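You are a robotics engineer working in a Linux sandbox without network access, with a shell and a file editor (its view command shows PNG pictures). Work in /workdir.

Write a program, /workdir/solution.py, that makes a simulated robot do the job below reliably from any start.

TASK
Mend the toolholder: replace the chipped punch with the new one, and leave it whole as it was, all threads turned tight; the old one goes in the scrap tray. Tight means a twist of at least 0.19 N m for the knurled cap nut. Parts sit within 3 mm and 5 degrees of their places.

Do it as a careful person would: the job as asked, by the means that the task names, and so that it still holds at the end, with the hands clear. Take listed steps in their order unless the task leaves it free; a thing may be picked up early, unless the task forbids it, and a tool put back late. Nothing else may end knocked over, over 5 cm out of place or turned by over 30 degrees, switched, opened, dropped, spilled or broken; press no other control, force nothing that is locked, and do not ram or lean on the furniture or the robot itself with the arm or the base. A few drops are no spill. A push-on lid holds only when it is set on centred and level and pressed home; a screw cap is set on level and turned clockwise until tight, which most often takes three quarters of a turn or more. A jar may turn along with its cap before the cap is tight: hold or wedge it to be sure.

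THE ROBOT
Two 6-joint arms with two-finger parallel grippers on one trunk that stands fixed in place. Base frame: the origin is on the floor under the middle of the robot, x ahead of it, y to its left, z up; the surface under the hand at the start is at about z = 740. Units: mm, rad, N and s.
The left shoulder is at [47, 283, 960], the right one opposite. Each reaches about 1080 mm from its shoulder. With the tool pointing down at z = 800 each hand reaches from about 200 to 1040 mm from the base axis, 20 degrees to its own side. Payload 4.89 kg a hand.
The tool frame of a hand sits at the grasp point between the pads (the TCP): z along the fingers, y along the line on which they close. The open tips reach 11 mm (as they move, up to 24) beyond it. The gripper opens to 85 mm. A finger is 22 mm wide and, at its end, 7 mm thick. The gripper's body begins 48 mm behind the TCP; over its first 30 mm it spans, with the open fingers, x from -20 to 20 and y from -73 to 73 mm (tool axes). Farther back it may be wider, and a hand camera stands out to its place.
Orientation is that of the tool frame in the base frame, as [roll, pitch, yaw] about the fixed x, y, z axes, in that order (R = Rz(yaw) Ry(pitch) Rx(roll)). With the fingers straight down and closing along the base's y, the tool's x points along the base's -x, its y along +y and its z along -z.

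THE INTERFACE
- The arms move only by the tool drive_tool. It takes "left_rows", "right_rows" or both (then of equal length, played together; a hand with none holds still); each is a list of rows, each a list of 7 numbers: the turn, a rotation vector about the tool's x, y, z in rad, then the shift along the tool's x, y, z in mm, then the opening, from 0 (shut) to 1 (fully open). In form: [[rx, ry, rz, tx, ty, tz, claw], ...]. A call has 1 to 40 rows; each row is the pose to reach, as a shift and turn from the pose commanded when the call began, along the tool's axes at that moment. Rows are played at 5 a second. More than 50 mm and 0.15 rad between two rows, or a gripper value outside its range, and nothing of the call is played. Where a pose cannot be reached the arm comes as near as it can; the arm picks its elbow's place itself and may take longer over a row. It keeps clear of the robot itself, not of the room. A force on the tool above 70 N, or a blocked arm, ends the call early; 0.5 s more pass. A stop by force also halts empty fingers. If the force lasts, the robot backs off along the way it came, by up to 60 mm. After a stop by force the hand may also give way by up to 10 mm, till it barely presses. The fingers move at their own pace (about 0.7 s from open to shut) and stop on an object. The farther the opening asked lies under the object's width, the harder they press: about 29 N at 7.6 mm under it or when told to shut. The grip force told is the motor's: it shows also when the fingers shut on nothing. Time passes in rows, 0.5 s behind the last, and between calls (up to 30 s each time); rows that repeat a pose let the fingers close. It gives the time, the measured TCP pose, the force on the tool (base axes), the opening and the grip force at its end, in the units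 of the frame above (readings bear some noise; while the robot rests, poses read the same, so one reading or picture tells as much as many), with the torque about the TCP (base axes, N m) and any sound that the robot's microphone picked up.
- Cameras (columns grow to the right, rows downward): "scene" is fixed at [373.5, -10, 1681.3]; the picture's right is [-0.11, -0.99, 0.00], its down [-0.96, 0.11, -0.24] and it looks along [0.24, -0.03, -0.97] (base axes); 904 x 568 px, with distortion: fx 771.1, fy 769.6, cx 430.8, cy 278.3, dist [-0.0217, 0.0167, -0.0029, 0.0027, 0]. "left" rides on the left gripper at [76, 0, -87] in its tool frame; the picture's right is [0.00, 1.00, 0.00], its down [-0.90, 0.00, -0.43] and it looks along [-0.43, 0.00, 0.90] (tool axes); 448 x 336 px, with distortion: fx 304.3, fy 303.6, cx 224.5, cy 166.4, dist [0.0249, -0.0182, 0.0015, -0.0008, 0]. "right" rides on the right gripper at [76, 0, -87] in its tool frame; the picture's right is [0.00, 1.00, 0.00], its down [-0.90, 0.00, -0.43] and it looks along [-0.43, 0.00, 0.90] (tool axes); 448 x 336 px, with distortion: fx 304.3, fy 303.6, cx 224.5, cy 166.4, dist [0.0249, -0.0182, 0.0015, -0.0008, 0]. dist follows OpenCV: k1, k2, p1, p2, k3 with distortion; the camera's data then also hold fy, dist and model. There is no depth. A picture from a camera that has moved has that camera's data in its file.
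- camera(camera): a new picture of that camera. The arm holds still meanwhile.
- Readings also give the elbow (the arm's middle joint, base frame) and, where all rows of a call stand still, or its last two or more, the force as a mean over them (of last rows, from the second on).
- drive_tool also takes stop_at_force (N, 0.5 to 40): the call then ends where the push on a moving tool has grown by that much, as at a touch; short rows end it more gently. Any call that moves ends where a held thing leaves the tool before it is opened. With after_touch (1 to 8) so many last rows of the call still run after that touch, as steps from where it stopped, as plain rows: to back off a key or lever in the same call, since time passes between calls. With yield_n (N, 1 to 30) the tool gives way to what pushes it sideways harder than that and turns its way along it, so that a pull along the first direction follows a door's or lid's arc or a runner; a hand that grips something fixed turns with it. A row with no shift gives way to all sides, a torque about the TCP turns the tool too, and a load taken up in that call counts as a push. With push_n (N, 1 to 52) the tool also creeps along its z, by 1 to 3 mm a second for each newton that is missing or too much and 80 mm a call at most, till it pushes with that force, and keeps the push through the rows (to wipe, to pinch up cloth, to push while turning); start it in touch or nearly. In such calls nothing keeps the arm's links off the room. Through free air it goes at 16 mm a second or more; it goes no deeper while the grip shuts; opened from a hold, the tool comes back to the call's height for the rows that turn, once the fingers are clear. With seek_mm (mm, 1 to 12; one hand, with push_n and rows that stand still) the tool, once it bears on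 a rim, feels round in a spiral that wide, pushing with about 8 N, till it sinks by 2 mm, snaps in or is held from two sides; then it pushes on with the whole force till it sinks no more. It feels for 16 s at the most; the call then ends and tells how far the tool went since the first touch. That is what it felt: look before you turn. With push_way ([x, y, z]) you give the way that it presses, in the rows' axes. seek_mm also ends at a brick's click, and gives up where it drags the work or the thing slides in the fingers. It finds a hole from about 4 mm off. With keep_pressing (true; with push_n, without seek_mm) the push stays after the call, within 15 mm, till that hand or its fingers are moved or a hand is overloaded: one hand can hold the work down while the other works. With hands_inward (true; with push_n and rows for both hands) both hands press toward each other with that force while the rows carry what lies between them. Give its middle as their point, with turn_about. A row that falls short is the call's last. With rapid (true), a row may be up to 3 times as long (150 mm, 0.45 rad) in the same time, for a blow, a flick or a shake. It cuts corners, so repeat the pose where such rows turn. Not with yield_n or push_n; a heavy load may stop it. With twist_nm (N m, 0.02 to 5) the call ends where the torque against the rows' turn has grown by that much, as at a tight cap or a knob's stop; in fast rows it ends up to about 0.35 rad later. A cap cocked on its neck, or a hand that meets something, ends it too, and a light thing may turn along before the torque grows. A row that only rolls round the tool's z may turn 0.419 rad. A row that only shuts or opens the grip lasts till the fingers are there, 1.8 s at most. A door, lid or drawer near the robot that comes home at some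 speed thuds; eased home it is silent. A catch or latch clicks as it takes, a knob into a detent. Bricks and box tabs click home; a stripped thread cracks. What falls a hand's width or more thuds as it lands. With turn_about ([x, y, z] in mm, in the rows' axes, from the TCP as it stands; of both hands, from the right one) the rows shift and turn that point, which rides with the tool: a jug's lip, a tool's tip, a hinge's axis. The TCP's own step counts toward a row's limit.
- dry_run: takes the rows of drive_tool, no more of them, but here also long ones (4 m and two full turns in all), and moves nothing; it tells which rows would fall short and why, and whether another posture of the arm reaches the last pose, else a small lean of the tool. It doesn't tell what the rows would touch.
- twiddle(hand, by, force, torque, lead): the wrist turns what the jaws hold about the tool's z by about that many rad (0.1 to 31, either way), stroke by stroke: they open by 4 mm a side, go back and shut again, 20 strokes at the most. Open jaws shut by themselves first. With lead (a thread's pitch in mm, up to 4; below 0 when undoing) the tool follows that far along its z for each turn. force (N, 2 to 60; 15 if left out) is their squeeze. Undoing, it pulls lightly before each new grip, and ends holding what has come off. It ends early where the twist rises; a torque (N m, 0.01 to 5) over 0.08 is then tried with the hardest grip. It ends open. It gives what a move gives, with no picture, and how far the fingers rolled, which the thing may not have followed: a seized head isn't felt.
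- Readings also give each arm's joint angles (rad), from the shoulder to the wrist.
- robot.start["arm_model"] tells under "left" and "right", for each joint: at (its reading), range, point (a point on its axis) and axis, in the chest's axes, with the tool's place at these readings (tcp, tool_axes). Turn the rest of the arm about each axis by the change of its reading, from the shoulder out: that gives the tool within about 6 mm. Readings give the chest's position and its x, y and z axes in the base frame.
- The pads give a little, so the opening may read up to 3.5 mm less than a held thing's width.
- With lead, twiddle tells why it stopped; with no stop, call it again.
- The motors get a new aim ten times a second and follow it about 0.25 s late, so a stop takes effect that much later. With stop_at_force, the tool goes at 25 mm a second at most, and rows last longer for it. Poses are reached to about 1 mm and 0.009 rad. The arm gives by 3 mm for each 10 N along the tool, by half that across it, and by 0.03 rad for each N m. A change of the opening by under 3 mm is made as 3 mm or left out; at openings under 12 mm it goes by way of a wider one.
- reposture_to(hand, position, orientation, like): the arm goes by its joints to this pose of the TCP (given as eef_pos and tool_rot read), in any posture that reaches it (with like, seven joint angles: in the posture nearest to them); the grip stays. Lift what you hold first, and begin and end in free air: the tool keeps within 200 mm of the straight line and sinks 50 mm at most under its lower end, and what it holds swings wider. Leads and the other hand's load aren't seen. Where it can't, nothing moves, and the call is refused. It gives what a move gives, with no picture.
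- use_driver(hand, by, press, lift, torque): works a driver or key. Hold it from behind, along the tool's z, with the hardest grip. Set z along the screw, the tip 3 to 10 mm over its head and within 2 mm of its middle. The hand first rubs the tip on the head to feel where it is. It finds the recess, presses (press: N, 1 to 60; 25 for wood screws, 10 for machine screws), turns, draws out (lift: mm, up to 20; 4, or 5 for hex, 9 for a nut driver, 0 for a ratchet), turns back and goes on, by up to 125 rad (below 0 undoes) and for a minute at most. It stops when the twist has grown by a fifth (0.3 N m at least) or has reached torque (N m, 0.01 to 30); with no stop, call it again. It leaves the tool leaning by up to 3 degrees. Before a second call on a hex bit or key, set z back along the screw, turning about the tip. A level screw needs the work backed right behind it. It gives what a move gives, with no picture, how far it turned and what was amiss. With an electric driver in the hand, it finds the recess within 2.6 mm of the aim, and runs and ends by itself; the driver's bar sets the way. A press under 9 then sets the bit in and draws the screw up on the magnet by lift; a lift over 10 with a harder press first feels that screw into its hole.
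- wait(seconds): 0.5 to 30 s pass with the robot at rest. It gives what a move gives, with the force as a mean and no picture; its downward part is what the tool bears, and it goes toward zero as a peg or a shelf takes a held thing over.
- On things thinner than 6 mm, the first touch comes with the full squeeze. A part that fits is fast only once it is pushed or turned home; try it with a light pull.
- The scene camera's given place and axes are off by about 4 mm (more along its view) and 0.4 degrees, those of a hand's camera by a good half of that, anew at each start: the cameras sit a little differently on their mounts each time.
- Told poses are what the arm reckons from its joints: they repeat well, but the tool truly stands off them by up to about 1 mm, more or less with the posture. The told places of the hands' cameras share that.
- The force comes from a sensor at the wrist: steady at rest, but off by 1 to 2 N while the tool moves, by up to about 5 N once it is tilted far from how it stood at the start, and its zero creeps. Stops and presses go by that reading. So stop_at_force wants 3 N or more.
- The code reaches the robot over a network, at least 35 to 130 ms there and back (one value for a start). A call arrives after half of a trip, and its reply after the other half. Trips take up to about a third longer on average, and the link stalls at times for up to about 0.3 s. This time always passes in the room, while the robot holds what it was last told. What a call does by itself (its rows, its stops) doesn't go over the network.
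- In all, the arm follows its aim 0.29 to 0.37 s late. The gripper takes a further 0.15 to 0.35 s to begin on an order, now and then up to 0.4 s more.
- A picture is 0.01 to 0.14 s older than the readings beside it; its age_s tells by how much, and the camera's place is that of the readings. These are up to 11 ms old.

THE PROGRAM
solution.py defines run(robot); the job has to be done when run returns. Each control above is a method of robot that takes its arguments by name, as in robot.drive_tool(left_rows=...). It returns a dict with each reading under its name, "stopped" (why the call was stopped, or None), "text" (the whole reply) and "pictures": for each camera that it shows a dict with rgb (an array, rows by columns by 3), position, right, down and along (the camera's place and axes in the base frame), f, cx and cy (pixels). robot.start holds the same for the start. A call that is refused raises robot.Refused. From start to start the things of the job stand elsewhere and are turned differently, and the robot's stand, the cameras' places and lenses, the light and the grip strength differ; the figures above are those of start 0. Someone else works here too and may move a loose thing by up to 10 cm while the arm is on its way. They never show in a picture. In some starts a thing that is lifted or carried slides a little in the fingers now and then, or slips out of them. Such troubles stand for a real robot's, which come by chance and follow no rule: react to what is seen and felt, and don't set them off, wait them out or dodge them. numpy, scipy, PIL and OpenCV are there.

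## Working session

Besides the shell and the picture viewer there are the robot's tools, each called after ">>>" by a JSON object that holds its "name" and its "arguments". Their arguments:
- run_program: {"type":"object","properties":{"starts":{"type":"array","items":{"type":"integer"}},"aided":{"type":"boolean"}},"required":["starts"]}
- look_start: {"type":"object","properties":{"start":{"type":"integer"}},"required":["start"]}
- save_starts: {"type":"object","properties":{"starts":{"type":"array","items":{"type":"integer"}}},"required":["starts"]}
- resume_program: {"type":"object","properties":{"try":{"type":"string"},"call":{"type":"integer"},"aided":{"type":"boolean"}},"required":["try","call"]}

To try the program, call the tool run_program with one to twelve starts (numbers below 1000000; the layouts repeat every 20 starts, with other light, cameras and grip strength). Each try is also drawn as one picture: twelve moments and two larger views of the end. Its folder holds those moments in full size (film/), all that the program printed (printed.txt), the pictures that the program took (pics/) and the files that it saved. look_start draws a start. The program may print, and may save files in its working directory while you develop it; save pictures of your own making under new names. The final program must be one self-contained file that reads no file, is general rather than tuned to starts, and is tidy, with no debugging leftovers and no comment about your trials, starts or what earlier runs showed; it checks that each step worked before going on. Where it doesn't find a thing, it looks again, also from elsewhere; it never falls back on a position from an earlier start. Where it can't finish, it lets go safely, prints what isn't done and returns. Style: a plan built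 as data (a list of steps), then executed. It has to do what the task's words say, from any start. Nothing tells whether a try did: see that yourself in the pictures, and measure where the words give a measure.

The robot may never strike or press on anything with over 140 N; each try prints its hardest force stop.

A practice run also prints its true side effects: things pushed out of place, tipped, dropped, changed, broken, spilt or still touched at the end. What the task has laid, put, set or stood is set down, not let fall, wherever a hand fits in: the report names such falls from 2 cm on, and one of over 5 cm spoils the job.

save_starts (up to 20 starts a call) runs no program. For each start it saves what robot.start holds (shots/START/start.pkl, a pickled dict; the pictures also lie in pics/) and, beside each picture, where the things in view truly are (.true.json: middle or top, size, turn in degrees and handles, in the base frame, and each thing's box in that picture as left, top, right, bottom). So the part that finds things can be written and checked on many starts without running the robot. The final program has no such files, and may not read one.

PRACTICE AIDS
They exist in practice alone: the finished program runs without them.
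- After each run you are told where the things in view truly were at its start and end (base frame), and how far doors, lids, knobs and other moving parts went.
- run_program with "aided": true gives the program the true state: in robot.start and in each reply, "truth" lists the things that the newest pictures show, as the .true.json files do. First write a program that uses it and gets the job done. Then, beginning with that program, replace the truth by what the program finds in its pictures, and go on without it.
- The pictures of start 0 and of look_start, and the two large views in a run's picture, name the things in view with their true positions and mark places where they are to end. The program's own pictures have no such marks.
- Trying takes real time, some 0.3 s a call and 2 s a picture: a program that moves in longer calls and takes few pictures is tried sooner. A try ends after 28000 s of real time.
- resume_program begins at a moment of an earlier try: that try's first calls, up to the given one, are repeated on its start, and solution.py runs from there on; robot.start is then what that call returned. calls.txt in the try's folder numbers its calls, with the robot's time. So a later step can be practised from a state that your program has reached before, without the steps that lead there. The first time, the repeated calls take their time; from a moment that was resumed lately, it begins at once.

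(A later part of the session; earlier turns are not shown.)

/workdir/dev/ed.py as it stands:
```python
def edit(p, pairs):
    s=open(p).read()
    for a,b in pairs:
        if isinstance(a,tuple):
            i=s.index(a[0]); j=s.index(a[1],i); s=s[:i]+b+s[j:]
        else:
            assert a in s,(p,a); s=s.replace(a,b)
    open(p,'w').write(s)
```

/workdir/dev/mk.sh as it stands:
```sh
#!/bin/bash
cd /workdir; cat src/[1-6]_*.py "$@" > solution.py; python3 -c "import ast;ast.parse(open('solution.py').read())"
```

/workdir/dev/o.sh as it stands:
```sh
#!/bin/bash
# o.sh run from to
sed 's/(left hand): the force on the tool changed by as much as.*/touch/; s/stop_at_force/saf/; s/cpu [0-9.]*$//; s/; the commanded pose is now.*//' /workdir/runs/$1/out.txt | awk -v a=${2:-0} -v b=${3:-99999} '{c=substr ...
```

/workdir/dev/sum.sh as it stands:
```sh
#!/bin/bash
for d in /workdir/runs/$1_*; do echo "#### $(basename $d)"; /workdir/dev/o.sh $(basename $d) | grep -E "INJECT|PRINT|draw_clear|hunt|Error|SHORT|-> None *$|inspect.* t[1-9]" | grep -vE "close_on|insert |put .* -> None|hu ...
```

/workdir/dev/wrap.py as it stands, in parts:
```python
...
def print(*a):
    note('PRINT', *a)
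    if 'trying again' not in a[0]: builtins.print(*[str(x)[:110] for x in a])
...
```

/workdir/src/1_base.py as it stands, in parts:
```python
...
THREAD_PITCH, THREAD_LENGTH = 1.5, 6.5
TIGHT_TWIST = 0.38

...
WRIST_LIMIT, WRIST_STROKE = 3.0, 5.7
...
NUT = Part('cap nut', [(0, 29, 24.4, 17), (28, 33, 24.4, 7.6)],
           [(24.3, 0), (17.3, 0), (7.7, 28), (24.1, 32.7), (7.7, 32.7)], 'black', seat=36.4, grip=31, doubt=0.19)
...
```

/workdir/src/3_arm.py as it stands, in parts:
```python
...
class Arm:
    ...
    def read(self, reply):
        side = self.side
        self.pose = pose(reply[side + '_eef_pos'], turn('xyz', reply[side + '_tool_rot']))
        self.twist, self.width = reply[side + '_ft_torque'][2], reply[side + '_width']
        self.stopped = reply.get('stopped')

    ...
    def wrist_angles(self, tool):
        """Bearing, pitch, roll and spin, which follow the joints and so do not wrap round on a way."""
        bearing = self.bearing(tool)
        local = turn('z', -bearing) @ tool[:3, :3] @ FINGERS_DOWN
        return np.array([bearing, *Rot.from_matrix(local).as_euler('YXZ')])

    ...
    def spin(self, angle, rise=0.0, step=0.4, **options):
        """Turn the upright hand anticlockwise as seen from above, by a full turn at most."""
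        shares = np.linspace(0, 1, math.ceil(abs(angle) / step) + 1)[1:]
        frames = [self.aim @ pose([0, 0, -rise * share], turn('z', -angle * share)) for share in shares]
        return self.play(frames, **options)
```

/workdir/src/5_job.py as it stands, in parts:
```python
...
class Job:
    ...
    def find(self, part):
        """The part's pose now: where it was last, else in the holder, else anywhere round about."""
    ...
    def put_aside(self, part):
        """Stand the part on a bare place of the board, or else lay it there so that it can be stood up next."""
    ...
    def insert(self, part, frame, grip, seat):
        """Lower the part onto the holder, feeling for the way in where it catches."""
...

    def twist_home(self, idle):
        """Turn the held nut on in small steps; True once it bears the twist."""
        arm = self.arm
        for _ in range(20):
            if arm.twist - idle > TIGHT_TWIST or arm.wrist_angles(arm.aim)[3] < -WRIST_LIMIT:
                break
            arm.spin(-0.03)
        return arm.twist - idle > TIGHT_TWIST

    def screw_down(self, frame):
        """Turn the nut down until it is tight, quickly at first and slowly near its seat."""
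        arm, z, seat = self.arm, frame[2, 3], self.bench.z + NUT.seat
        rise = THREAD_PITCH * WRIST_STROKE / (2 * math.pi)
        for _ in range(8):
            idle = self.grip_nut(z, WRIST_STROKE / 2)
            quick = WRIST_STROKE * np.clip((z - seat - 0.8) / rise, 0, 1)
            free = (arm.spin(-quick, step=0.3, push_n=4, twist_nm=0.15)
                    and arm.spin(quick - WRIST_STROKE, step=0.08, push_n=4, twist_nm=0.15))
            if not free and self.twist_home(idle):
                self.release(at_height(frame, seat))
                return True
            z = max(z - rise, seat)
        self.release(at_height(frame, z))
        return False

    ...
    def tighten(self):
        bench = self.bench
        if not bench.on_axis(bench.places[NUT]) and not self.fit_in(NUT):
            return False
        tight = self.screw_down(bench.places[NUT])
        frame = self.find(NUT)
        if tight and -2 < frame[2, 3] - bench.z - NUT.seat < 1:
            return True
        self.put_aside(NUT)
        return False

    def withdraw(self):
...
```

```bash
cd /workdir && dev/sum.sh 021 | grep -v "inspect chipped punch.*t94 ->.*t94" | grep -v mended; for s in 22 28 38; do echo S$s; dev/o.sh 021_start$s | grep -A60 "== turn the cap" | grep -E "twist_home|gauge|grew" ;  dev/o.sh 021_start$s | grep -B12 twist_home | cut -c1-110; done; grep -h "slip\|slid" runs/021_*/out.txt | cut -c1-200
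```

```text
#### 021_start20
#### 021_start21
#### 021_start22
[23 38] inspect new punch [ 674.  -165.1  752.3] t1 -> [ 672.9 -165.   752.1] t0 TRUE [673.0, -165.0, 789.0] t0 err [-0.1 -0.   0.1] 
#### 021_start24
[23 38] inspect new punch [631.6 232.9 752.3] t1 -> [631.2 233.2 752. ] t0 TRUE [631.0, 234.0, 789.0] t0 err [ 0.2 -0.8  0. ] 
#### 021_start25
[25 40] inspect new punch [780.  183.1 752.6] t1 -> [779.1 183.5 752.4] t0 TRUE [778.0, 183.0, 789.0] t0 err [1.1 0.5 0.4] 
#### 021_start26
[22 38] inspect new punch [726.1 -49.6 751.7] t1 -> [725.3 -49.9 752. ] t0 TRUE [725.0, -50.0, 789.0] t0 err [0.3 0.1 0. ] 
#### 021_start27
[23 37] inspect new punch [728.8  80.  751.8] t1 -> [728.5  79.5 751.7] t0 TRUE [729.0, 80.0, 789.0] t0 err [-0.5 -0.5 -0.3] 
[150 337]  put the washer back: the jaws did not close on the washer
#### 021_start28
[70 138] inspect cap nut [608.  156.8 752. ] t0 -> [597.  149.5 776.3] t90 TRUE [581.0, 151.0, 777.0] t90 err [-0.4  0.6 -0.7] 
[175 388] inspect cap nut [597.  149.5 776.3] t90 -> [597.3 150.1 776.3] t90 TRUE [581.0, 151.0, 777.0] t90 err [-0.1  1.1 -0.7] 
#### 021_start29
#### 021_start30
[23 38] inspect new punch [609.4 155.9 751.8] t1 -> [608.7 155.7 751.8] t0 TRUE [609.0, 155.0, 789.0] t0 err [-0.3  0.7 -0.2] 
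[145 320] straighten new punch -> None  
[150 328] inspect new punch [609.6  61.1 769.8] t0 -> [609.1 111.  773.5] t48 TRUE [610.0, 83.0, 798.0] t48 err [-0.4  0.6  0.4] 
#### 021_start31
[23 38] inspect new punch [754.6 135.7 751.4] t1 -> [754.6 135.8 751.4] t0 TRUE [755.0, 135.0, 789.0] t0 err [-0.4  0.8 -0.6] 
#### 021_start38
[23 38] inspect new punch [751.  207.4 744.1] t55 -> [748.4 204.8 747.7] t48 TRUE [775.0, 204.0, 771.0] t49 err [1.1 0.6 1.3] 
[113 246] inspect new punch [748.4 204.8 747.7] t48 -> [748.3 205.  747.7] t48 TRUE [775.0, 204.0, 771.0] t49 err [0.9 0.7 1.3] 
S22
[213 502]    drive 32 {'push_n': 4, 'twist_nm': 0.15} [610.4, -90.2, 817.0] F [-0.4, 0.9, -1.4] tw -0.14 w 48.8 stopped in row 18 (left hand): the torque grew by the amount asked
[221 509] twist_home -0.01 -> True  
[225 522] gauge 15 69.40 -> 69.00  
[211 488]    drive 1 {} [610.1, -90.6, 818.6] F [1.9, 0.6, -1.8] tw 0.02 w 48.8  
[211 488] close_on cap nut [610.  -90.4 789.1] t0 -> None  
[212 497]    drive 40 {'push_n': 4, 'twist_nm': 0.15} [609.8, -90.0, 817.6] F [-1.4, 3.7, 2.9] tw -0.05 w 48.8
[213 502]    drive 32 {'push_n': 4, 'twist_nm': 0.15} [610.4, -90.2, 817.0] F [-0.4, 0.9, -1.4] tw -0.14 w 48.
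[214 503]    drive 1 {} [610.3, -90.2, 817.0] F [1.7, -0.3, -1.2] tw 0.06 w 48.8  
[215 504]    drive 1 {} [610.4, -90.2, 817.0] F [-1.7, 1.5, 0.8] tw 0.19 w 48.8  
[216 505]    drive 1 {} [610.4, -90.1, 817.0] F [2.6, -0.4, -0.8] tw 0.22 w 48.8  
[217 506]    drive 1 {} [610.4, -90.1, 816.9] F [1.6, 0.0, -1.2] tw 0.19 w 48.8  
[218 506]    drive 1 {} [610.5, -90.1, 816.9] F [1.5, -0.8, -1.2] tw 0.26 w 48.8  
[219 507]    drive 1 {} [610.5, -90.1, 816.8] F [2.3, -0.4, -0.7] tw 0.28 w 48.8  
[220 508]    drive 1 {} [610.6, -90.1, 816.8] F [-0.2, 1.5, 1.8] tw 0.37 w 48.8  
[221 509]    drive 1 {} [610.6, -90.1, 816.7] F [1.4, -0.3, -0.9] tw 0.42 w 48.8  
[221 509] twist_home -0.01 -> True  
S28
[228 539]    drive 32 {'push_n': 4, 'twist_nm': 0.15} [659.7, 109.7, 816.9] F [2.0, -0.6, 0.8] tw -0.16 w 48.6 stopped in row 18 (left hand): the torque grew by the amount asked
[240 551] twist_home 0.00 -> True  
[244 563] gauge 15 69.40 -> 68.90  
[229 540]    drive 1 {} [659.7, 109.7, 816.9] F [-0.1, -0.2, 1.0] tw 0.17 w 48.6  
[230 541]    drive 1 {} [659.8, 109.8, 816.9] F [-0.1, 0.3, 0.6] tw 0.18 w 48.6  
[231 542]    drive 1 {} [659.9, 109.8, 816.9] F [-0.9, 0.4, 2.4] tw 0.26 w 48.6  
[232 543]    drive 1 {} [660.0, 109.9, 816.9] F [1.1, 0.6, 0.3] tw 0.19 w 48.6  
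[233 544]    drive 1 {} [660.2, 110.2, 817.1] F [0.4, 0.1, 1.0] tw 0.29 w 48.6  
[234 545]    drive 1 {} [660.4, 110.4, 817.0] F [0.4, -0.1, 1.1] tw 0.35 w 48.6  
[235 546]    drive 1 {} [660.3, 110.2, 817.0] F [2.5, 1.1, 0.5] tw 0.34 w 48.6  
[236 547]    drive 1 {} [659.9, 109.7, 817.0] F [-0.1, -1.1, 0.7] tw 0.24 w 48.6  
[237 548]    drive 1 {} [660.3, 110.2, 817.0] F [1.8, 0.7, 0.4] tw 0.24 w 48.6  
[238 549]    drive 1 {} [660.1, 109.9, 817.1] F [-0.2, -0.3, 1.5] tw 0.23 w 48.3  
[239 550]    drive 1 {} [660.1, 109.9, 817.1] F [0.0, -0.3, 0.6] tw 0.35 w 48.3  
[240 551]    drive 1 {} [659.9, 109.7, 817.1] F [-1.1, -0.6, 0.9] tw 0.42 w 48.6  
[240 551] twist_home 0.00 -> True  
S38
[214 490]    drive 32 {'push_n': 4, 'twist_nm': 0.15} [610.8, 11.2, 816.3] F [-2.9, 0.2, 0.9] tw -0.12 w 48.8 stopped in row 18 (left hand): the torque grew by the amount asked
[227 502] twist_home 0.00 -> True  
[231 513] gauge 15 69.40 -> 69.00  
[216 492]    drive 1 {} [610.7, 11.1, 816.1] F [-1.8, 0.7, -0.2] tw 0.17 w 48.8  
[217 493]    drive 1 {} [610.6, 11.1, 816.1] F [-0.7, -0.2, 0.5] tw 0.18 w 48.8  
[218 494]    drive 1 {} [610.5, 11.1, 816.1] F [-1.5, 0.4, 0.7] tw 0.19 w 48.8  
[219 495]    drive 1 {} [610.5, 11.0, 816.1] F [0.1, -0.3, -0.3] tw 0.18 w 48.8  
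[220 496]    drive 1 {} [610.5, 11.0, 816.0] F [-1.5, 0.4, 1.5] tw 0.22 w 48.8  
[221 496]    drive 1 {} [610.5, 10.9, 816.0] F [-2.0, 0.2, 1.6] tw 0.27 w 48.8  
[222 497]    drive 1 {} [610.5, 10.9, 815.9] F [-1.2, -0.1, 0.1] tw 0.23 w 48.8  
[223 498]    drive 1 {} [610.6, 11.0, 815.9] F [0.2, 0.2, 0.0] tw 0.33 w 48.8  
[224 499]    drive 1 {} [610.4, 10.3, 815.8] F [-1.5, -2.1, 0.3] tw 0.17 w 48.8  
[225 500]    drive 1 {} [610.8, 10.7, 815.8] F [-0.6, -1.9, 0.8] tw 0.17 w 48.8  
[226 501]    drive 1 {} [611.2, 11.2, 815.8] F [-0.4, -0.3, 0.3] tw 0.26 w 48.8  
[227 502]    drive 1 {} [610.9, 10.8, 815.7] F [-2.6, -0.8, 0.1] tw 0.39 w 48.4  
[227 502] twist_home 0.00 -> True  
[134 292] PRINT put the sleeve back: the sleeve slipped out; trying again
[63 128] PRINT unscrew the cap nut and put it aside: the cap nut slipped out; trying again
[69 153] PRINT take off the washer: the washer slipped out; trying again
[127 280] PRINT put in the new punch: the new punch slipped out; trying again
```

```bash
cd /workdir && cat > dev/tw.py <<'EOF'
import glob,re,sys,os
for d in sorted(glob.glob('runs/0[0-9][0-9]_*')):
    if d[5:8]<sys.argv[1] or not os.path.exists(d+'/out.txt'): continue
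    L=open(d+'/out.txt').read().splitlines()
    for i,l in enumerate(L):
        if 'twist_home' in l:
            j=i-1; s=[]
            while 'drive 1 {}' in L[j]:
                m=re.search(r'tw (\S+) w (\S+)',L[j]); s.append(m.group(1)); j-=1
            print(d[5:],l.split('twist_home')[1][:15],' '.join(s[::-1]))
EOF
python3 dev/tw.py 011; grep -n "finger_force" -r runs/021_start28/calls.txt | head -3; head -c 600 runs/021_start28/calls.txt
```

```text
011_start0  -0.03 -> True  0.15 0.2 0.13 0.17 0.29 0.31 0.28 0.4
011_start18  0.00 -> True   0.17 0.21 0.2 0.26 0.25 0.3 0.35 0.43
011_start3  -0.01 -> True  0.19 0.16 0.23 0.22 0.27 0.22 0.17 0.34 0.43
012_start2  -0.01 -> True  0.15 0.17 0.22 0.24 0.16 0.3 0.36 0.42
012_start5  0.01 -> True   0.16 0.27 0.18 0.23 0.37 0.42
013_start7  0.02 -> True   0.26 0.18 0.18 0.23 0.31 0.27 0.33 0.4 0.51
018_start14  0.01 -> True   0.14 0.21 0.2 0.18 0.24 0.35 0.38 0.42
018_start15  0.00 -> True   -0.02 0.13 0.16 0.17 0.25 0.09 0.27 0.36 0.27 0.38 0.44
018_start16  0.00 -> True   0.19 0.15 0.13 0.19 0.18 0.29 0.35 0.46
018_start17  -0.02 -> True  0.13 0.19 0.19 0.26 0.28 0.33 0.27 0.44
018_start19  -0.01 -> True  0.06 0.18 0.17 0.14 0.11 0.2 0.27 0.31 0.36 0.38
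018_start23  -0.02 -> True  0.17 0.17 0.15 0.14 0.25 0.24 0.38
021_start20  0.01 -> True   0.21 0.16 0.18 0.19 0.32 0.27 0.32 0.39 0.46
021_start21  0.00 -> True   0.17 0.2 0.22 0.23 0.23 0.35 0.38 0.5
021_start22  -0.01 -> True  0.06 0.19 0.22 0.19 0.26 0.28 0.37 0.42
021_start24  -0.02 -> True  0.14 0.14 0.18 0.17 0.14 0.2 0.29 0.3 0.32 0.27 0.15 0.14 0.27 0.37
021_start25  0.01 -> True   0.19 0.14 0.28 0.27 0.27 0.39 0.38 0.45
021_start26  -0.01 -> True  0.22 0.16 0.26 0.31 0.29 0.27 0.44
021_start27  0.00 -> True   0.23 0.27 0.28 0.31 0.35 0.41
021_start28  0.00 -> True   0.17 0.18 0.26 0.19 0.29 0.35 0.34 0.24 0.24 0.23 0.35 0.42
021_start29  -0.02 -> True  0.17 0.11 0.17 0.27 0.27 0.3 0.31 0.4
021_start30  0.00 -> True   0.14 0.17 0.13 0.15 0.19 0.26 0.22 0.24 0.26 0.21 0.5
021_start31  -0.01 -> True  0.16 0.06 0.1 0.23 0.24 0.26 0.33 0.36 0.37 0.51
021_start38  0.00 -> True   0.1 0.17 0.18 0.19 0.18 0.22 0.27 0.23 0.33 0.17 0.17 0.26 0.39
1 0.1 s camera
2 3.0 s drive_tool
3 5.3 s drive_tool
4 5.4 s camera
5 8.6 s drive_tool
6 8.7 s camera
7 12.6 s drive_tool
8 12.7 s camera
9 16.7 s drive_tool
10 16.8 s camera
11 18.0 s drive_tool
12 22.4 s drive_tool
13 26.7 s drive_tool
14 26.8 s camera
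15 28.2 s drive_tool
16 30.5 s drive_tool
17 30.6 s camera
18 32.6 s drive_tool
19 32.6 s camera
20 34.2 s drive_tool
21 34.3 s camera
22 36.0 s drive_tool
23 36.1 s camera
24 38.7 s drive_tool
25 38.8 s camera
26 40.5 s drive_tool
27 40.6 s camera
28 43.7 s drive_tool
29 43.8 s camera
30 46.5 s drive_tool
31 46.6 s camera
32 48.7 s drive_tool
```

```bash
cd /workdir && cat > /tmp/e.py <<'EOF'
import sys; sys.path.insert(0,'dev')
from ed import edit
edit('src/5_job.py',[
(("    def twist_home(self, idle):","    def screw_down("),'''    def twist_home(self, idle):
        """Turn the held nut on in small steps, to a firm twist or till the jaws slip on it; True if it is tight."""
        arm, most = self.arm, 0
        for _ in range(25):
            if arm.wrist_angles(arm.aim)[3] < -WRIST_LIMIT:
                return False
            arm.spin(-0.03)
            most = max(most, arm.twist - idle)
            if most > FIRM_TWIST:
                break
        return most > LEAST_TWIST

'''),
("""        frame = self.find(NUT)
        if tight and -2 < frame[2, 3] - bench.z - NUT.seat < 1:
            return True
        self.put_aside(NUT)
        return False
""","""        seated = -2 < self.find(NUT)[2, 3] - bench.z - NUT.seat < 1
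        if not seated:
            self.put_aside(NUT)
        return seated and tight
"""),
])
edit('src/1_base.py',[("TIGHT_TWIST = 0.38","LEAST_TWIST, FIRM_TWIST = 0.29, 0.40")])
EOF
python3 /tmp/e.py && dev/mk.sh dev/wrap.py dev/inj.py
```

```text
(no output)
```

>>> {"name": "run_program", "arguments": {"starts": [32,33,34,35,36,37,39,43], "aided": true}}

```text
start 32: the program ran to its end; ended at 579 s after 253 calls; force stops 0; side effects: none; picture: runs/022_start32/film.png
truly, at the start (base frame, mm): punch middle [687.0, 141.0, 789.0], turned -97.0 degrees; knurled cap nut middle [660.0, 60.0, 805.0], turned -90.0 degrees; chipped punch middle [660.0, 60.0, 807.0], turned -90.0 degrees; holder scrap top [670.0, -135.0, 756.0], turned -90.0 degrees; scrap tray middle [670.0, -135.0, 766.0], turned -90.0 degrees; toolholder middle [660.0, 60.0, 774.0], turned -90.0 degrees; toolholder board middle [660.0, 60.0, 749.0], turned -90.0 degrees; toolholder leaflet middle [916.0, 84.0, 873.0], turned -89.0 degrees
truly, at the end (base frame, mm): punch middle [660.0, 60.0, 807.0], turned -98.0 degrees; knurled cap nut middle [660.0, 60.0, 804.0], turned 179.0 degrees; chipped punch middle [669.0, -135.0, 765.0], turned 88.0 degrees; holder scrap top [670.0, -135.0, 756.0], turned -90.0 degrees; cloth middle [576.0, -620.0, 761.0], its own corners [[486.0, -705.0, 750.0], [486.0, -599.0, 747.0], [654.0, -615.0, 741.0], [588.0, -723.0, 746.0]], 23% lying open
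The toolholder is mended.

start 33: the program ran to its end; ended at 741 s after 322 calls; force stops 0; side effects: none; picture: runs/022_start33/film.png
truly, at the start (base frame, mm): punch middle [644.0, 229.0, 789.0], turned 102.0 degrees; knurled cap nut middle [660.0, 10.0, 805.0], turned -90.0 degrees; chipped punch middle [660.0, 10.0, 807.0], turned -90.0 degrees; holder scrap top [670.0, -185.0, 756.0], turned -90.0 degrees; scrap tray middle [670.0, -185.0, 766.0], turned -90.0 degrees; toolholder middle [660.0, 10.0, 774.0], turned -90.0 degrees; toolholder board middle [660.0, 10.0, 749.0], turned -90.0 degrees; toolholder leaflet middle [912.0, 50.0, 873.0], turned -92.0 degrees
truly, at the end (base frame, mm): punch middle [660.0, 10.0, 807.0], turned 103.0 degrees; knurled cap nut middle [660.0, 10.0, 804.0], turned -114.0 degrees; chipped punch middle [670.0, -182.0, 765.0], turned 89.0 degrees; holder scrap top [670.0, -185.0, 756.0], turned -90.0 degrees; cloth middle [576.0, -670.0, 761.0], its own corners [[486.0, -755.0, 750.0], [486.0, -649.0, 747.0], [654.0, -665.0, 741.0], [588.0, -773.0, 746.0]], 23% lying open
The toolholder is mended.

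start 34: the program ran to its end; ended at 671 s after 308 calls; force stops 0; side effects: none; picture: runs/022_start34/film.png
truly, at the start (base frame, mm): punch middle [736.0, -102.0, 789.0], turned 27.0 degrees; knurled cap nut middle [660.0, -40.0, 805.0], turned -90.0 degrees; chipped punch middle [660.0, -40.0, 807.0], turned -90.0 degrees; holder scrap top [670.0, -235.0, 756.0], turned -90.0 degrees; scrap tray middle [670.0, -235.0, 766.0], turned -90.0 degrees; toolholder middle [660.0, -40.0, 774.0], turned -90.0 degrees; toolholder board middle [660.0, -40.0, 749.0], turned -90.0 degrees
truly, at the end (base frame, mm): punch middle [661.0, -40.0, 807.0], turned 45.0 degrees; knurled cap nut middle [660.0, -40.0, 804.0], turned -150.0 degrees; chipped punch middle [669.0, -231.0, 765.0], turned 89.0 degrees; holder scrap top [670.0, -235.0, 756.0], turned -90.0 degrees; cloth middle [576.0, -720.0, 761.0], its own corners [[486.0, -805.0, 750.0], [486.0, -699.0, 747.0], [654.0, -715.0, 741.0], [588.0, -823.0, 746.0]], 23% lying open
The toolholder is mended.

start 35: the program ran to its end; ended at 728 s after 346 calls; force stops 0; side effects: none; picture: runs/022_start35/film.png
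truly, at the start (base frame, mm): punch middle [659.0, 160.0, 789.0], turned -121.0 degrees; knurled cap nut middle [660.0, 60.0, 805.0], turned -90.0 degrees; chipped punch middle [660.0, 60.0, 807.0], turned -90.0 degrees; holder scrap top [670.0, -135.0, 756.0], turned -90.0 degrees; scrap tray middle [670.0, -135.0, 766.0], turned -90.0 degrees; toolholder middle [660.0, 60.0, 774.0], turned -90.0 degrees; toolholder board middle [660.0, 60.0, 749.0], turned -90.0 degrees
truly, at the end (base frame, mm): punch middle [660.0, 60.0, 807.0], turned -120.0 degrees; knurled cap nut middle [660.0, 60.0, 804.0], turned -8.0 degrees; chipped punch middle [666.0, -135.0, 765.0], turned -53.0 degrees; holder scrap top [670.0, -138.0, 756.0], turned -90.0 degrees; cloth middle [576.0, -620.0, 761.0], its own corners [[486.0, -705.0, 750.0], [486.0, -599.0, 747.0], [654.0, -615.0, 741.0], [588.0, -723.0, 746.0]], 23% lying open
The toolholder is mended.

start 36: the program ran to its end; ended at 623 s after 274 calls; force stops 0; side effects: none; picture: runs/022_start36/film.png
truly, at the start (base frame, mm): punch middle [641.0, -33.0, 789.0], turned 50.0 degrees; knurled cap nut middle [610.0, 60.0, 805.0], turned -90.0 degrees; chipped punch middle [610.0, 60.0, 807.0], turned -90.0 degrees; holder scrap top [620.0, -135.0, 756.0], turned -90.0 degrees; scrap tray middle [620.0, -135.0, 766.0], turned -90.0 degrees; toolholder middle [610.0, 60.0, 774.0], turned -90.0 degrees; toolholder board middle [610.0, 60.0, 749.0], turned -90.0 degrees; toolholder leaflet middle [866.0, 35.0, 873.0], turned -88.0 degrees
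truly, at the end (base frame, mm): punch middle [611.0, 61.0, 807.0], turned 49.0 degrees; knurled cap nut middle [610.0, 60.0, 804.0], turned 177.0 degrees; chipped punch middle [621.0, -136.0, 765.0], turned 94.0 degrees; holder scrap top [620.0, -135.0, 756.0], turned -90.0 degrees; cloth middle [526.0, -620.0, 761.0], its own corners [[436.0, -705.0, 750.0], [436.0, -599.0, 747.0], [604.0, -615.0, 741.0], [538.0, -723.0, 746.0]], 23% lying open
The toolholder is mended.

start 37: the program ran to its end; ended at 627 s after 281 calls; force stops 0; side effects: none; picture: runs/022_start37/film.png
truly, at the start (base frame, mm): punch middle [620.0, 168.0, 789.0], turned -17.0 degrees; knurled cap nut middle [610.0, 10.0, 805.0], turned -90.0 degrees; chipped punch middle [610.0, 10.0, 807.0], turned -90.0 degrees; holder scrap top [620.0, -185.0, 756.0], turned -90.0 degrees; scrap tray middle [620.0, -185.0, 766.0], turned -90.0 degrees; toolholder middle [610.0, 10.0, 774.0], turned -90.0 degrees; toolholder leaflet middle [870.0, 4.0, 873.0], turned -92.0 degrees; toolholder board middle [610.0, 10.0, 749.0], turned -90.0 degrees
truly, at the end (base frame, mm): punch middle [610.0, 9.0, 807.0], turned -4.0 degrees; knurled cap nut middle [610.0, 10.0, 804.0], turned -166.0 degrees; chipped punch middle [620.0, -182.0, 765.0], turned 88.0 degrees; holder scrap top [620.0, -185.0, 756.0], turned -90.0 degrees; cloth middle [526.0, -670.0, 761.0], its own corners [[436.0, -755.0, 750.0], [436.0, -649.0, 747.0], [604.0, -665.0, 741.0], [538.0, -773.0, 746.0]], 23% lying open
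The toolholder is mended.

start 39: the program ran to its end; ended at 751 s after 332 calls; force stops 0; side effects: none; picture: runs/022_start39/film.png
truly, at the start (base frame, mm): punch middle [751.0, 330.0, 789.0], turned 174.0 degrees; knurled cap nut middle [660.0, 110.0, 805.0], turned -90.0 degrees; chipped punch middle [660.0, 110.0, 807.0], turned -90.0 degrees; holder scrap top [670.0, -85.0, 756.0], turned -90.0 degrees; scrap tray middle [670.0, -85.0, 766.0], turned -90.0 degrees; toolholder middle [660.0, 110.0, 774.0], turned -90.0 degrees; toolholder board middle [660.0, 110.0, 749.0], turned -90.0 degrees; toolholder leaflet middle [916.0, 103.0, 873.0], turned -88.0 degrees
truly, at the end (base frame, mm): punch middle [660.0, 110.0, 807.0], turned 164.0 degrees; knurled cap nut middle [660.0, 110.0, 804.0], turned -23.0 degrees; chipped punch middle [667.0, -127.0, 764.0], turned 116.0 degrees; holder scrap top [670.0, -85.0, 756.0], turned -90.0 degrees; cloth middle [576.0, -570.0, 761.0], its own corners [[486.0, -655.0, 750.0], [486.0, -549.0, 747.0], [654.0, -565.0, 741.0], [588.0, -673.0, 746.0]], 23% lying open
The toolholder is mended.

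start 43: the program ran to its end; ended at 849 s after 388 calls; force stops 0; side effects: none; picture: runs/022_start43/film.png
truly, at the start (base frame, mm): punch middle [937.0, 125.0, 789.0], turned 66.0 degrees; knurled cap nut middle [860.0, 60.0, 805.0], turned -90.0 degrees; chipped punch middle [860.0, 60.0, 807.0], turned -90.0 degrees; holder scrap top [870.0, -135.0, 756.0], turned -90.0 degrees; toolholder middle [860.0, 60.0, 774.0], turned -90.0 degrees; toolholder board middle [860.0, 60.0, 749.0], turned -90.0 degrees
truly, at the end (base frame, mm): punch middle [860.0, 60.0, 807.0], turned 109.0 degrees; knurled cap nut middle [860.0, 60.0, 804.0], turned -178.0 degrees; chipped punch middle [866.0, -138.0, 764.0], turned -156.0 degrees; holder scrap top [870.0, -138.0, 756.0], turned -90.0 degrees
The toolholder is mended.
```

```bash
cd /workdir && dev/sum.sh 022 | grep -v "inspect chipped punch.*t94 ->.*t94" | grep -v mended | cut -c1-160; python3 dev/tw.py 022
```

```text
#### 022_start32
[84 176] INJECT drop washer 3
[92 187] inspect washer [644.6 149.3 753.7] t7 -> [644.8 152.2 751.9] t0 TRUE [646.0, 151.0, 756.0] t0 err [-1.2  1.2 -0.1] 
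[101 210] INJECT drop sleeve 4
#### 022_start33
[23 40] inspect new punch [894.5 -89.  749.6] t46 -> None  
[31 53] inspect new punch [644.7 230.  752.2] t1 -> [644.1 229.  752.2] t0 TRUE [644.0, 229.0, 789.0] t0 err [0.1 0.  0.2] 
[62 135] INJECT drop cap nut 12
[70 148] inspect cap nut [604.   66.6 754. ] t4 -> [603.2  63.4 759.4] t17 TRUE [599.0, 66.0, 775.0] t19 err [-0.1 -0.7  0.2] 
[94 208] INJECT drop sleeve 4
[101 220] inspect sleeve [599.9 103.5 753. ] t4 -> [601.2 105.2 752.2] t0 TRUE [601.0, 105.0, 767.0] t0 err [0.2 0.2 0.2] 
[101 220] INJECT moved sleeve [660.7 169.4 752.2] t0
[133 295] INJECT drop new punch 4
[141 307] inspect new punch [646.2 115.7 753.3] t6 -> [651.2 128.1 752.2] t0 TRUE [651.0, 128.0, 789.0] t0 err [0.1 0.1 0.2] 
[166 365] INJECT drop sleeve 9
[171 378] straighten sleeve -> None  
[180 392] inspect sleeve [660.   10.2 778.2] t0 -> [634.   47.9 766.2] t0 TRUE [633.0, 48.0, 781.0] t180 err [ 1.  -0.1  0.2] 
[201 452] INJECT drop washer 2
[209 465] inspect washer [605.9 -37.6 752.2] t0 -> [607.4 -39.3 755.5] t13 TRUE [606.0, -38.0, 758.0] t10 err [ 0.7 -0.8  1.4] 
[214 481] draw_clear washer [607.4 -39.3 755.5] t13 -> None  
[219 490] inspect washer [586.3 -47.  755.5] t13 -> [579.8 -47.8 752.2] t0 TRUE [580.0, -48.0, 756.0] t0 err [-0.2  0.2  0.2] 
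[235 533] inspect cap nut [603.2  63.4 759.4] t17 -> [603.1  64.5 759.6] t16 TRUE [599.0, 66.0, 775.0] t18 err [-0.4 -0.3  0.4] 
[254 575] INJECT drop cap nut 11
[262 589] inspect cap nut [565.7 123.8 754.6] t6 -> [567.7 121.6 752.2] t0 TRUE [567.0, 122.0, 768.0] t0 err [ 0.7 -0.4  0.7] 
#### 022_start34
[22 36] inspect new punch [ 737.4 -103.7  751.8] t2 -> [ 736.6 -101.3  752. ] t0 TRUE [736.0, -102.0, 789.0] t0 err [0.6 0.7 0. ] 
[67 147] INJECT drop washer 3
[75 158] inspect washer [603.2 -86.  753.9] t7 -> [602.  -89.5 752. ] t0 TRUE [602.0, -90.0, 756.0] t0 err [0.  0.5 0. ] 
[84 180] INJECT drop sleeve 4
[133 285] INJECT drop new punch 4
[162 346] INJECT drop sleeve 3
[201 428] INJECT moved cap nut [537.2 -10.9 752. ] t0
[206 441]  set the cap nut on: the jaws did not close on the cap nut
[221 475] INJECT drop cap nut 5
[232 491] inspect cap nut [660.2 -39.4 828.1] t0 -> [657.3 -38.7 823.6] t43 TRUE [647.0, -36.0, 834.0] t44 err [-0.2  1.2  1.7] 
#### 022_start35
[31 46] inspect new punch [660.2 162.8 751. ] t2 -> [658.1 160.7 751.5] t0 TRUE [659.0, 160.0, 789.0] t0 err [-0.8  0.7 -0.5] 
[62 124] INJECT drop cap nut 2
[73 142] inspect cap nut [659.   60.7 820.3] t0 -> [663.   58.  815.1] t39 TRUE [656.0, 64.0, 829.0] t39 err [-0.7  1.  -1.1] 
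[93 189] INJECT drop washer 5
[101 202] inspect washer [570.5 -19.  753. ] t6 -> [564.7 -22.8 751.5] t0 TRUE [565.0, -23.0, 756.0] t0 err [-0.3  0.2 -0.5] 
[101 202] INJECT moved washer [586.5  39.3 751.5] t0
[111 227] INJECT drop sleeve 3
[129 263] INJECT drop chipped punch 14
[137 279] inspect chipped punch [687.2 -13.8 760.8] t63 -> [678.7 -28.8 760.3] t58 TRUE [673.0, -60.0, 779.0] t59 err [-0.6  0.5  1.1] 
[165 336] INJECT drop new punch 4
[194 399] INJECT drop sleeve 1
[226 470] INJECT drop washer 4
[234 480] inspect washer [642.4  44.9 767. ] t6 -> None  
[237 490] straighten washer -> None  
[244 498] inspect washer [650.5 110.6 773.8] t79 -> None  
[248 506] inspect washer [614.4  22.9 750.5] t8 -> [616.7  25.3 760.4] t36 TRUE [615.0, 25.0, 764.0] t144 err [-0.7  0.2 -0.3] 
[248 506] hunt washer [642.   44.8 771. ] -> [616.7  25.3 760.4] t36  
[263 537] inspect washer [645.5 188.6 751.5] t0 -> [645.4 188.1 751.5] t0 TRUE [646.0, 188.0, 756.0] t180 err [-0.6  0.1 -0.5] 
#### 022_start36
[22 37] inspect new punch [642.7 -34.4 752. ] t1 -> [641.3 -32.2 752.1] t0 TRUE [641.0, -33.0, 789.0] t0 err [0.3 0.8 0.1] 
[81 183] INJECT drop sleeve 4
[99 220] INJECT drop chipped punch 12
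[107 234] inspect chipped punch [633.3   0.9 760.6] t55 -> [626.4 -13.7 752.1] t0 TRUE [626.0, -14.0, 789.0] t0 err [0.4 0.3 0.1] 
[151 336] INJECT drop sleeve 3
[162 353] inspect sleeve [599.   82.6 766.9] t4 -> [631.3 144.4 762.4] t90 TRUE [628.0, 159.0, 763.0] t90 err [ 0.3  0.1 -0.6] 
[216 491] INJECT drop cap nut 5
#### 022_start37
[23 39] inspect new punch [621.5 167.4 752.4] t1 -> [620.5 167.9 752.4] t0 TRUE [620.0, 168.0, 789.0] t0 err [ 0.5 -0.1  0.4] 
[68 148] INJECT drop washer 4
[76 158] inspect washer [535.6 -54.8 753.6] t5 -> [529.7 -59.1 752.4] t0 TRUE [529.0, -59.0, 756.0] t0 err [ 0.7 -0.1  0.4] 
[86 184] INJECT drop sleeve 1
[93 195] inspect sleeve [596.   38.  767.3] t5 -> [600.2  42.  766.4] t0 TRUE [600.0, 42.0, 781.0] t0 err [0.2 0.  0.4] 
[134 289] INJECT drop new punch 9
[142 302] inspect new punch [617.9 172.3 753.3] t5 -> [620.  167.4 752.4] t0 TRUE [620.0, 168.0, 789.0] t0 err [-0.  -0.6  0.4] 
[162 343] INJECT drop sleeve 2
[170 354] inspect sleeve [553.5 177.3 753.3] t5 -> [556.4 177.  752.4] t0 TRUE [556.0, 177.0, 767.0] t0 err [0.4 0.  0.4] 
[170 354] INJECT moved sleeve [553.2 166.6 752.4] t0
[173 364]  put the sleeve back: something is in the way of the sleeve
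[216 473] INJECT drop cap nut 1
#### 022_start39
[23 39] inspect new punch [750.1 330.8 752.2] t2 -> [750.8 329.4 752.2] t0 TRUE [751.0, 330.0, 789.0] t0 err [-0.2 -0.6  0.2] 
[66 141] inspect cap nut [632.7 131.5 766.4] t0 -> [664.7 107.5 815.3] t38 TRUE [655.0, 113.0, 828.0] t39 err [1.  0.  0.3] 
[72 157] INJECT drop cap nut 10
[79 169] inspect cap nut [575.1 181.6 752.7] t1 -> [577.1 179.4 752.2] t0 TRUE [577.0, 180.0, 768.0] t0 err [ 0.1 -0.6  0.7] 
[118 265] INJECT drop chipped punch 23
[126 284] inspect chipped punch [703.3 -48.2 766.6] t88 -> None  
[134 302] straighten chipped punch -> None  
[141 311] inspect chipped punch [837.8 102.8 749.1] t91 -> None  
[145 319] inspect chipped punch [ 699.  -113.9  769.7] t109 -> [ 700.8 -113.5  766.6] t94 TRUE [667.0, -127.0, 764.0] t94 err [-0.1 -1.   0. ] 
[145 319] hunt chipped punch [667.4 -57.2 768.2] -> [ 700.8 -113.5  766.6] t94  
[152 330] INJECT moved new punch [725.9 303.4 752.2] t0
[157 341]  put in the new punch: the jaws did not close on the new punch
[172 371] INJECT drop new punch 3
[212 458] INJECT moved washer [632.6 238.6 752.2] t0
[217 475] INJECT drop washer 2
[230 511] draw_clear washer [636.5 187.4 752.2] t0 -> None  
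[251 556] INJECT moved cap nut [572.1 208.9 752.2] t0
[254 565]  set the cap nut on: something is in the way of the cap nut
[260 572] INJECT moved cap nut [568.5 121.1 752.2] t0
[263 583]  set the cap nut on: something is in the way of the cap nut
#### 022_start43
[23 38] inspect new punch [937.  124.  752.6] t1 -> [937.  124.9 752.6] t0 TRUE [937.0, 125.0, 789.0] t0 err [-0.  -0.1  0.6] 
[82 182] INJECT drop sleeve 1
[94 200] inspect sleeve [843.   80.1 767.8] t7 -> [792.4  95.7 752.6] t0 TRUE [793.0, 96.0, 767.0] t180 err [-0.6 -0.3  0.6] 
[105 224] INJECT drop chipped punch 13
[117 245] inspect chipped punch [885.6  -7.2 762. ] t65 -> [848.5  -6.4 766.5] t94 TRUE [823.0, -33.0, 760.0] t94 err [-0.4  0.2  4. ] 
[146 312] INJECT drop new punch 4
[158 331] inspect new punch [845.  182.4 761. ] t2 -> [871.3 165.3 763.6] t94 TRUE [897.0, 139.0, 761.0] t94 err [1.  0.8 0. ] 
[173 365] inspect new punch [783.5 191.4 763.6] t94 -> [790.7 192.5 763.6] t94 TRUE [779.0, 228.0, 760.0] t94 err [ 1.  -0.2  1. ] 
[219 460] inspect sleeve [792.4  95.7 752.6] t0 -> [792.3  95.8 752.6] t0 TRUE [793.0, 96.0, 767.0] t180 err [-0.7 -0.2  0.6] 
[224 477] INJECT drop sleeve 3
[236 494] inspect sleeve [821.6  76.5 767.6] t5 -> [768.7 108.6 763.4] t90 TRUE [757.0, 99.0, 763.0] t90 err [ 0.3 -0.1  0.4] 
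[251 536] inspect sleeve [773.8 226.9 752.6] t0 -> [774.3 226.6 752.6] t0 TRUE [774.0, 227.0, 767.0] t180 err [ 0.3 -0.4  0.6] 
[283 617] INJECT moved cap nut [812.  177.6 752.6] t0
[288 631]  set the cap nut on: the jaws did not close on the cap nut
[303 664] INJECT drop cap nut 1
[311 674] inspect cap nut [788.8 124.1 754.8] t5 -> [781.2 127.6 752.6] t0 TRUE [781.0, 128.0, 768.0] t0 err [ 0.2 -0.4  1.1] 
[311 674] INJECT moved cap nut [764.7 196.6 752.6] t0
[316 686]  set the cap nut on: the jaws did not close on the cap nut
022_start32  0.02 -> True   0.11 0.15 0.18 0.28 0.31 0.37 0.28 0.49
022_start33  -0.01 -> True  0.15 0.15 0.22 0.24 0.19 0.27 0.33 0.4
022_start34  -0.03 -> True  0.23 0.18 0.17 0.25 0.24 0.22 0.2 0.28 0.39
022_start35  0.00 -> True   0.12 0.17 0.18 0.12 0.08 0.22 0.24 0.32 0.33 0.32 0.3 0.37 0.4 0.34 0.53
022_start36  -0.01 -> True  0.12 0.13 0.18 0.15 0.16 0.21 0.28 0.32 0.25 0.14 0.52
022_start37  -0.03 -> True  0.23 0.22 0.28 0.28 0.38
022_start39  0.00 -> True   0.13 0.19 0.12 0.24 0.19 0.4 0.45
022_start43  0.01 -> True   0.09 0.15 0.14 0.2 0.27 0.21 0.23 0.31 0.37 0.46
```

```bash
cd /workdir && dev/o.sh 022_start35 126 160 | cut -c1-170; echo; dev/o.sh 022_start43 105 140| cut -c1-170; echo;  dev/o.sh 022_start39 115 152| cut -c1-170
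```

```text
[127 259]    drive 14 {'saf': 6} [641.1, 65.6, 828.7] F [0.2, 0.1, 0.6] tw 0.07 w 24.4  
[128 261]    drive 1 {} [641.1, 65.5, 828.7] F [0.0, 0.0, 0.4] tw 0.08 w 12.0  
[128 261] close_on chipped punch [659.3  60.7 769.2] t0 -> None  
[129 263]    drive 8 {'saf': 9} [641.3, 65.6, 864.4] F [0.4, 0.1, -1.2] tw 0.05 w 12.0  
[129 263] INJECT drop chipped punch 14
[130 267]    drive 15 {} [643.4, -37.8, 864.5] F [-0.5, 0.6, 0.4] tw 0.02 w 20.0 the held thing left the tool 
[130 267] PRINT lay the chipped punch in the scrap tray: the chipped punch slipped out; trying again
[131 268]    drive 1 {} [644.0, -38.4, 864.4] F [-0.4, 0.3, 0.5] tw 0.05 w 24.1  
[137 279] candidates chipped punch 2 -> ((0.42, [679.3 -29.  759.5] t56), (0.33, [830.3 -48.2 744. ] t48))
[137 279] recognise chipped punch 2 -> (0.26, [678.7 -28.8 758.8] t58)
[137 279] inspect chipped punch [687.2 -13.8 760.8] t63 -> [678.7 -28.8 760.3] t58 TRUE [673.0, -60.0, 779.0] t59 err [-0.6  0.5  1.1] 
[142 292]    drive 20 {'saf': 6} [673.2, -56.6, 802.3] F [1.2, -0.3, -0.9] tw -0.04 w 23.7  
[143 294]    drive 1 {} [673.2, -56.6, 802.3] F [1.2, 0.1, -1.0] tw -0.03 w 12.0  
[143 294] close_on chipped punch [678.7 -28.8 760.3] t58 -> None  
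[144 296]    drive 7 {'saf': 9} [673.5, -56.8, 832.8] F [1.2, 0.0, -2.1] tw -0.06 w 12.0  
[146 303]    drive 8 {'saf': 5} [678.2, -131.8, 793.7] F [1.7, -0.1, -1.9] tw -0.03 w 12.0  
[147 305]    drive 13 {'saf': 4} [678.4, -132.4, 784.5] F [1.7, 0.1, -0.4] tw -0.02 w 12.0 stopped in row 7 touch
[148 306]    drive 1 {} [678.4, -132.4, 784.5] F [1.3, 0.3, -0.9] tw 0.0 w 24.4  
[148 306] put [ 636.7 -155.4  766.5] t94 -> None  
[153 313] candidates chipped punch 2 -> ((0.54, [ 632.9 -152.3  767.6] t96), (0.23, [822.1 -81.8 752.8] t49))
[153 313] recognise chipped punch 2 -> (0.39, [ 633.1 -151.9  767.1] t94)
[153 313] inspect chipped punch [ 636.7 -155.4  766.5] t94 -> [ 633.1 -151.9  766.5] t94 TRUE [666.0, -135.0, 765.0] t94 err [-0.3  0.5 -1.1] 
[156 318] == put in the new punch
[160 323] candidates new punch 2 -> ((0.70, [658.8 161.1 752.1] t1))
[160 323] recognise new punch 2 -> (0.57, [658.4 160.7 751.1] t0)
[160 323] inspect new punch [658.1 160.7 751.5] t0 -> [658.4 160.7 751.5] t0 TRUE [659.0, 160.0, 789.0] t0 err [-0.6  0.7 -0.5] 

[105 224]    drive 8 {'saf': 9} [842.1, 64.6, 865.4] F [-1.1, 0.1, -1.7] tw -0.04 w 11.9  
[105 224] INJECT drop chipped punch 13
[106 228]    drive 14 {} [842.0, -35.1, 865.9] F [-1.0, 0.1, -0.4] tw -0.05 w 20.0 the held thing left the tool 
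[106 228] PRINT lay the chipped punch in the scrap tray: the chipped punch slipped out; trying again
[107 230]    drive 1 {} [842.0, -35.1, 865.9] F [-1.0, 0.6, -0.8] tw -0.12 w 24.1  
[113 238] candidates chipped punch 2 -> ((0.47, [848.1  -5.9 764.3] t95))
[113 238] recognise chipped punch 2 -> (0.35, [848.2  -6.2 764.3] t94)
[117 245] candidates chipped punch 2 -> ((0.51, [848.3  -6.6 764.8] t94))
[117 245] recognise chipped punch 2 -> (0.37, [848.5  -6.4 763.2] t94)
[117 245] inspect chipped punch [885.6  -7.2 762. ] t65 -> [848.5  -6.4 766.5] t94 TRUE [823.0, -33.0, 760.0] t94 err [-0.4  0.2  4. ] 
[122 259]    drive 24 {'saf': 6} [815.8, -40.0, 782.7] F [-0.3, 0.2, 0.3] tw -0.02 w 24.4  
[123 260]    drive 1 {} [815.8, -40.0, 782.5] F [-0.6, -0.2, 0.1] tw -0.03 w 11.6  
[123 260] close_on chipped punch [848.5  -6.4 766.5] t94 -> None  
[124 263]    drive 11 {'saf': 9} [815.6, -39.9, 834.9] F [-0.4, 0.0, -0.7] tw -0.03 w 11.6  
[126 274]    drive 9 {'saf': 5} [859.9, -128.1, 793.2] F [-0.8, -0.8, 0.2] tw 0.06 w 11.6  
[127 276]    drive 14 {'saf': 4} [860.1, -128.5, 786.4] F [-0.9, 0.1, 1.3] tw 0.02 w 11.6 stopped in row 7 touch
[128 278]    drive 1 {} [860.1, -128.5, 786.4] F [-0.5, 0.0, 0.1] tw 0.02 w 24.4  
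[128 278] put [ 883.7 -169.4  767.6] t94 -> None  
[133 290] candidates chipped punch 2 -> ((0.42, [ 882.9 -167.9  771.2] t94))
[133 290] recognise chipped punch 2 -> (0.30, [ 884.2 -169.9  767.1] t94)
[133 290] inspect chipped punch [ 883.7 -169.4  767.6] t94 -> [ 884.2 -169.9  767.6] t94 TRUE [866.0, -138.0, 764.0] t94 err [-0.2  0.   1. ] 
[136 293] == put in the new punch
[140 299] candidates new punch 2 -> ((0.64, [938.  124.3 752.9] t1), (0.17, [792.8  95.3 754.8] t37), (0.16, [985.5  98.1 745.4] t35))
[140 299] recognise new punch 2 -> (0.55, [937.2 124.6 752.2] t0)
[140 299] inspect new punch [937.  124.9 752.6] t0 -> [937.2 124.6 752.6] t0 TRUE [937.0, 125.0, 789.0] t0 err [ 0.2 -0.3  0.6] 

[116 261]    drive 14 {'saf': 6} [641.6, 113.5, 829.6] F [-0.9, 1.9, 0.4] tw -0.12 w 24.0  
[117 262]    drive 1 {} [641.6, 113.5, 829.6] F [-1.0, 2.0, 0.4] tw -0.11 w 12.2  
[117 262] close_on chipped punch [659.6 109.2 770.1] t0 -> None  
[118 265]    drive 8 {'saf': 9} [641.5, 113.7, 864.8] F [0.3, 1.3, -2.2] tw -0.1 w 12.2  
[118 265] INJECT drop chipped punch 23
[119 271]    drive 24 {} [644.6, -55.8, 865.6] F [-0.9, 2.2, -0.6] tw -0.15 w 19.8 the held thing left the tool 
[119 271] PRINT lay the chipped punch in the scrap tray: the chipped punch slipped out; trying again
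[120 273]    drive 1 {} [644.6, -55.8, 865.6] F [-0.9, 2.0, -0.6] tw -0.13 w 24.0  
[126 284] candidates chipped punch 2 -> ((0.39, [ 701.3 -112.4  768.2] t96))
[126 284] recognise chipped punch 2 -> (0.15, [ 701.3 -114.   766.1] t94)
[126 284] inspect chipped punch [703.3 -48.2 766.6] t88 -> None  
[129 292]    drive 12 {'saf': 4} [659.6, 108.8, 861.0] F [0.2, 0.9, -0.3] tw 0.02 w 0.0  
[129 292] gauge 0 92 -> 0.00  
[132 298]    drive 14 {'saf': 5} [660.2, 108.8, 827.4] F [0.3, -0.5, 0.3] tw 0.02 w 66.9  
[133 300]    drive 1 {} [660.2, 108.8, 827.4] F [0.5, -0.8, -0.1] tw 0.01 w 4.5  
[134 302]    drive 1 {} [660.2, 108.8, 827.5] F [0.5, -0.4, 0.0] tw 0.01 w 65.9  
[134 302] straighten chipped punch -> None  
[137 305] candidates chipped punch 1 -> ((0.43, [837.8 102.8 749.1] t91), (0.43, [ 699.  -113.9  769.7] t109))
[141 311] candidates chipped punch 2 -> ((0.25, [830.5  79.5 748.7] t101), (0.25, [849.2 202.9 751.6] t97), (0.18, [878.5 266.5 744. ] t23))
[141 311] recognise chipped punch 2 -> (0.10, [856.6 210.8 729.6] t94)
[141 311] inspect chipped punch [837.8 102.8 749.1] t91 -> None  
[145 319] candidates chipped punch 2 -> ((0.44, [ 700.5 -114.3  766.1] t92), (0.27, [820.5 -85.7 750.5] t49))
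[145 319] recognise chipped punch 2 -> (0.21, [ 700.8 -113.5  766.6] t94)
[145 319] inspect chipped punch [ 699.  -113.9  769.7] t109 -> [ 700.8 -113.5  766.6] t94 TRUE [667.0, -127.0, 764.0] t94 err [-0.1 -1.   0. ] 
[145 319] hunt chipped punch [667.4 -57.2 768.2] -> [ 700.8 -113.5  766.6] t94  
[148 322] == put in the new punch
[152 330] candidates new punch 2 -> ((0.65, [751.2 329.1 752.6] t1), (0.17, [788.2 355.  741.7] t29), (0.15, [790.7 308.1 740.7] t27))
[152 330] recognise new punch 2 -> (0.54, [751.1 329.4 752.1] t0)
[152 330] inspect new punch [750.8 329.4 752.2] t0 -> [751.1 329.4 752.2] t0 TRUE [751.0, 330.0, 789.0] t0 err [ 0.1 -0.6  0.2] 
[152 330] INJECT moved new punch [725.9 303.4 752.2] t0
```

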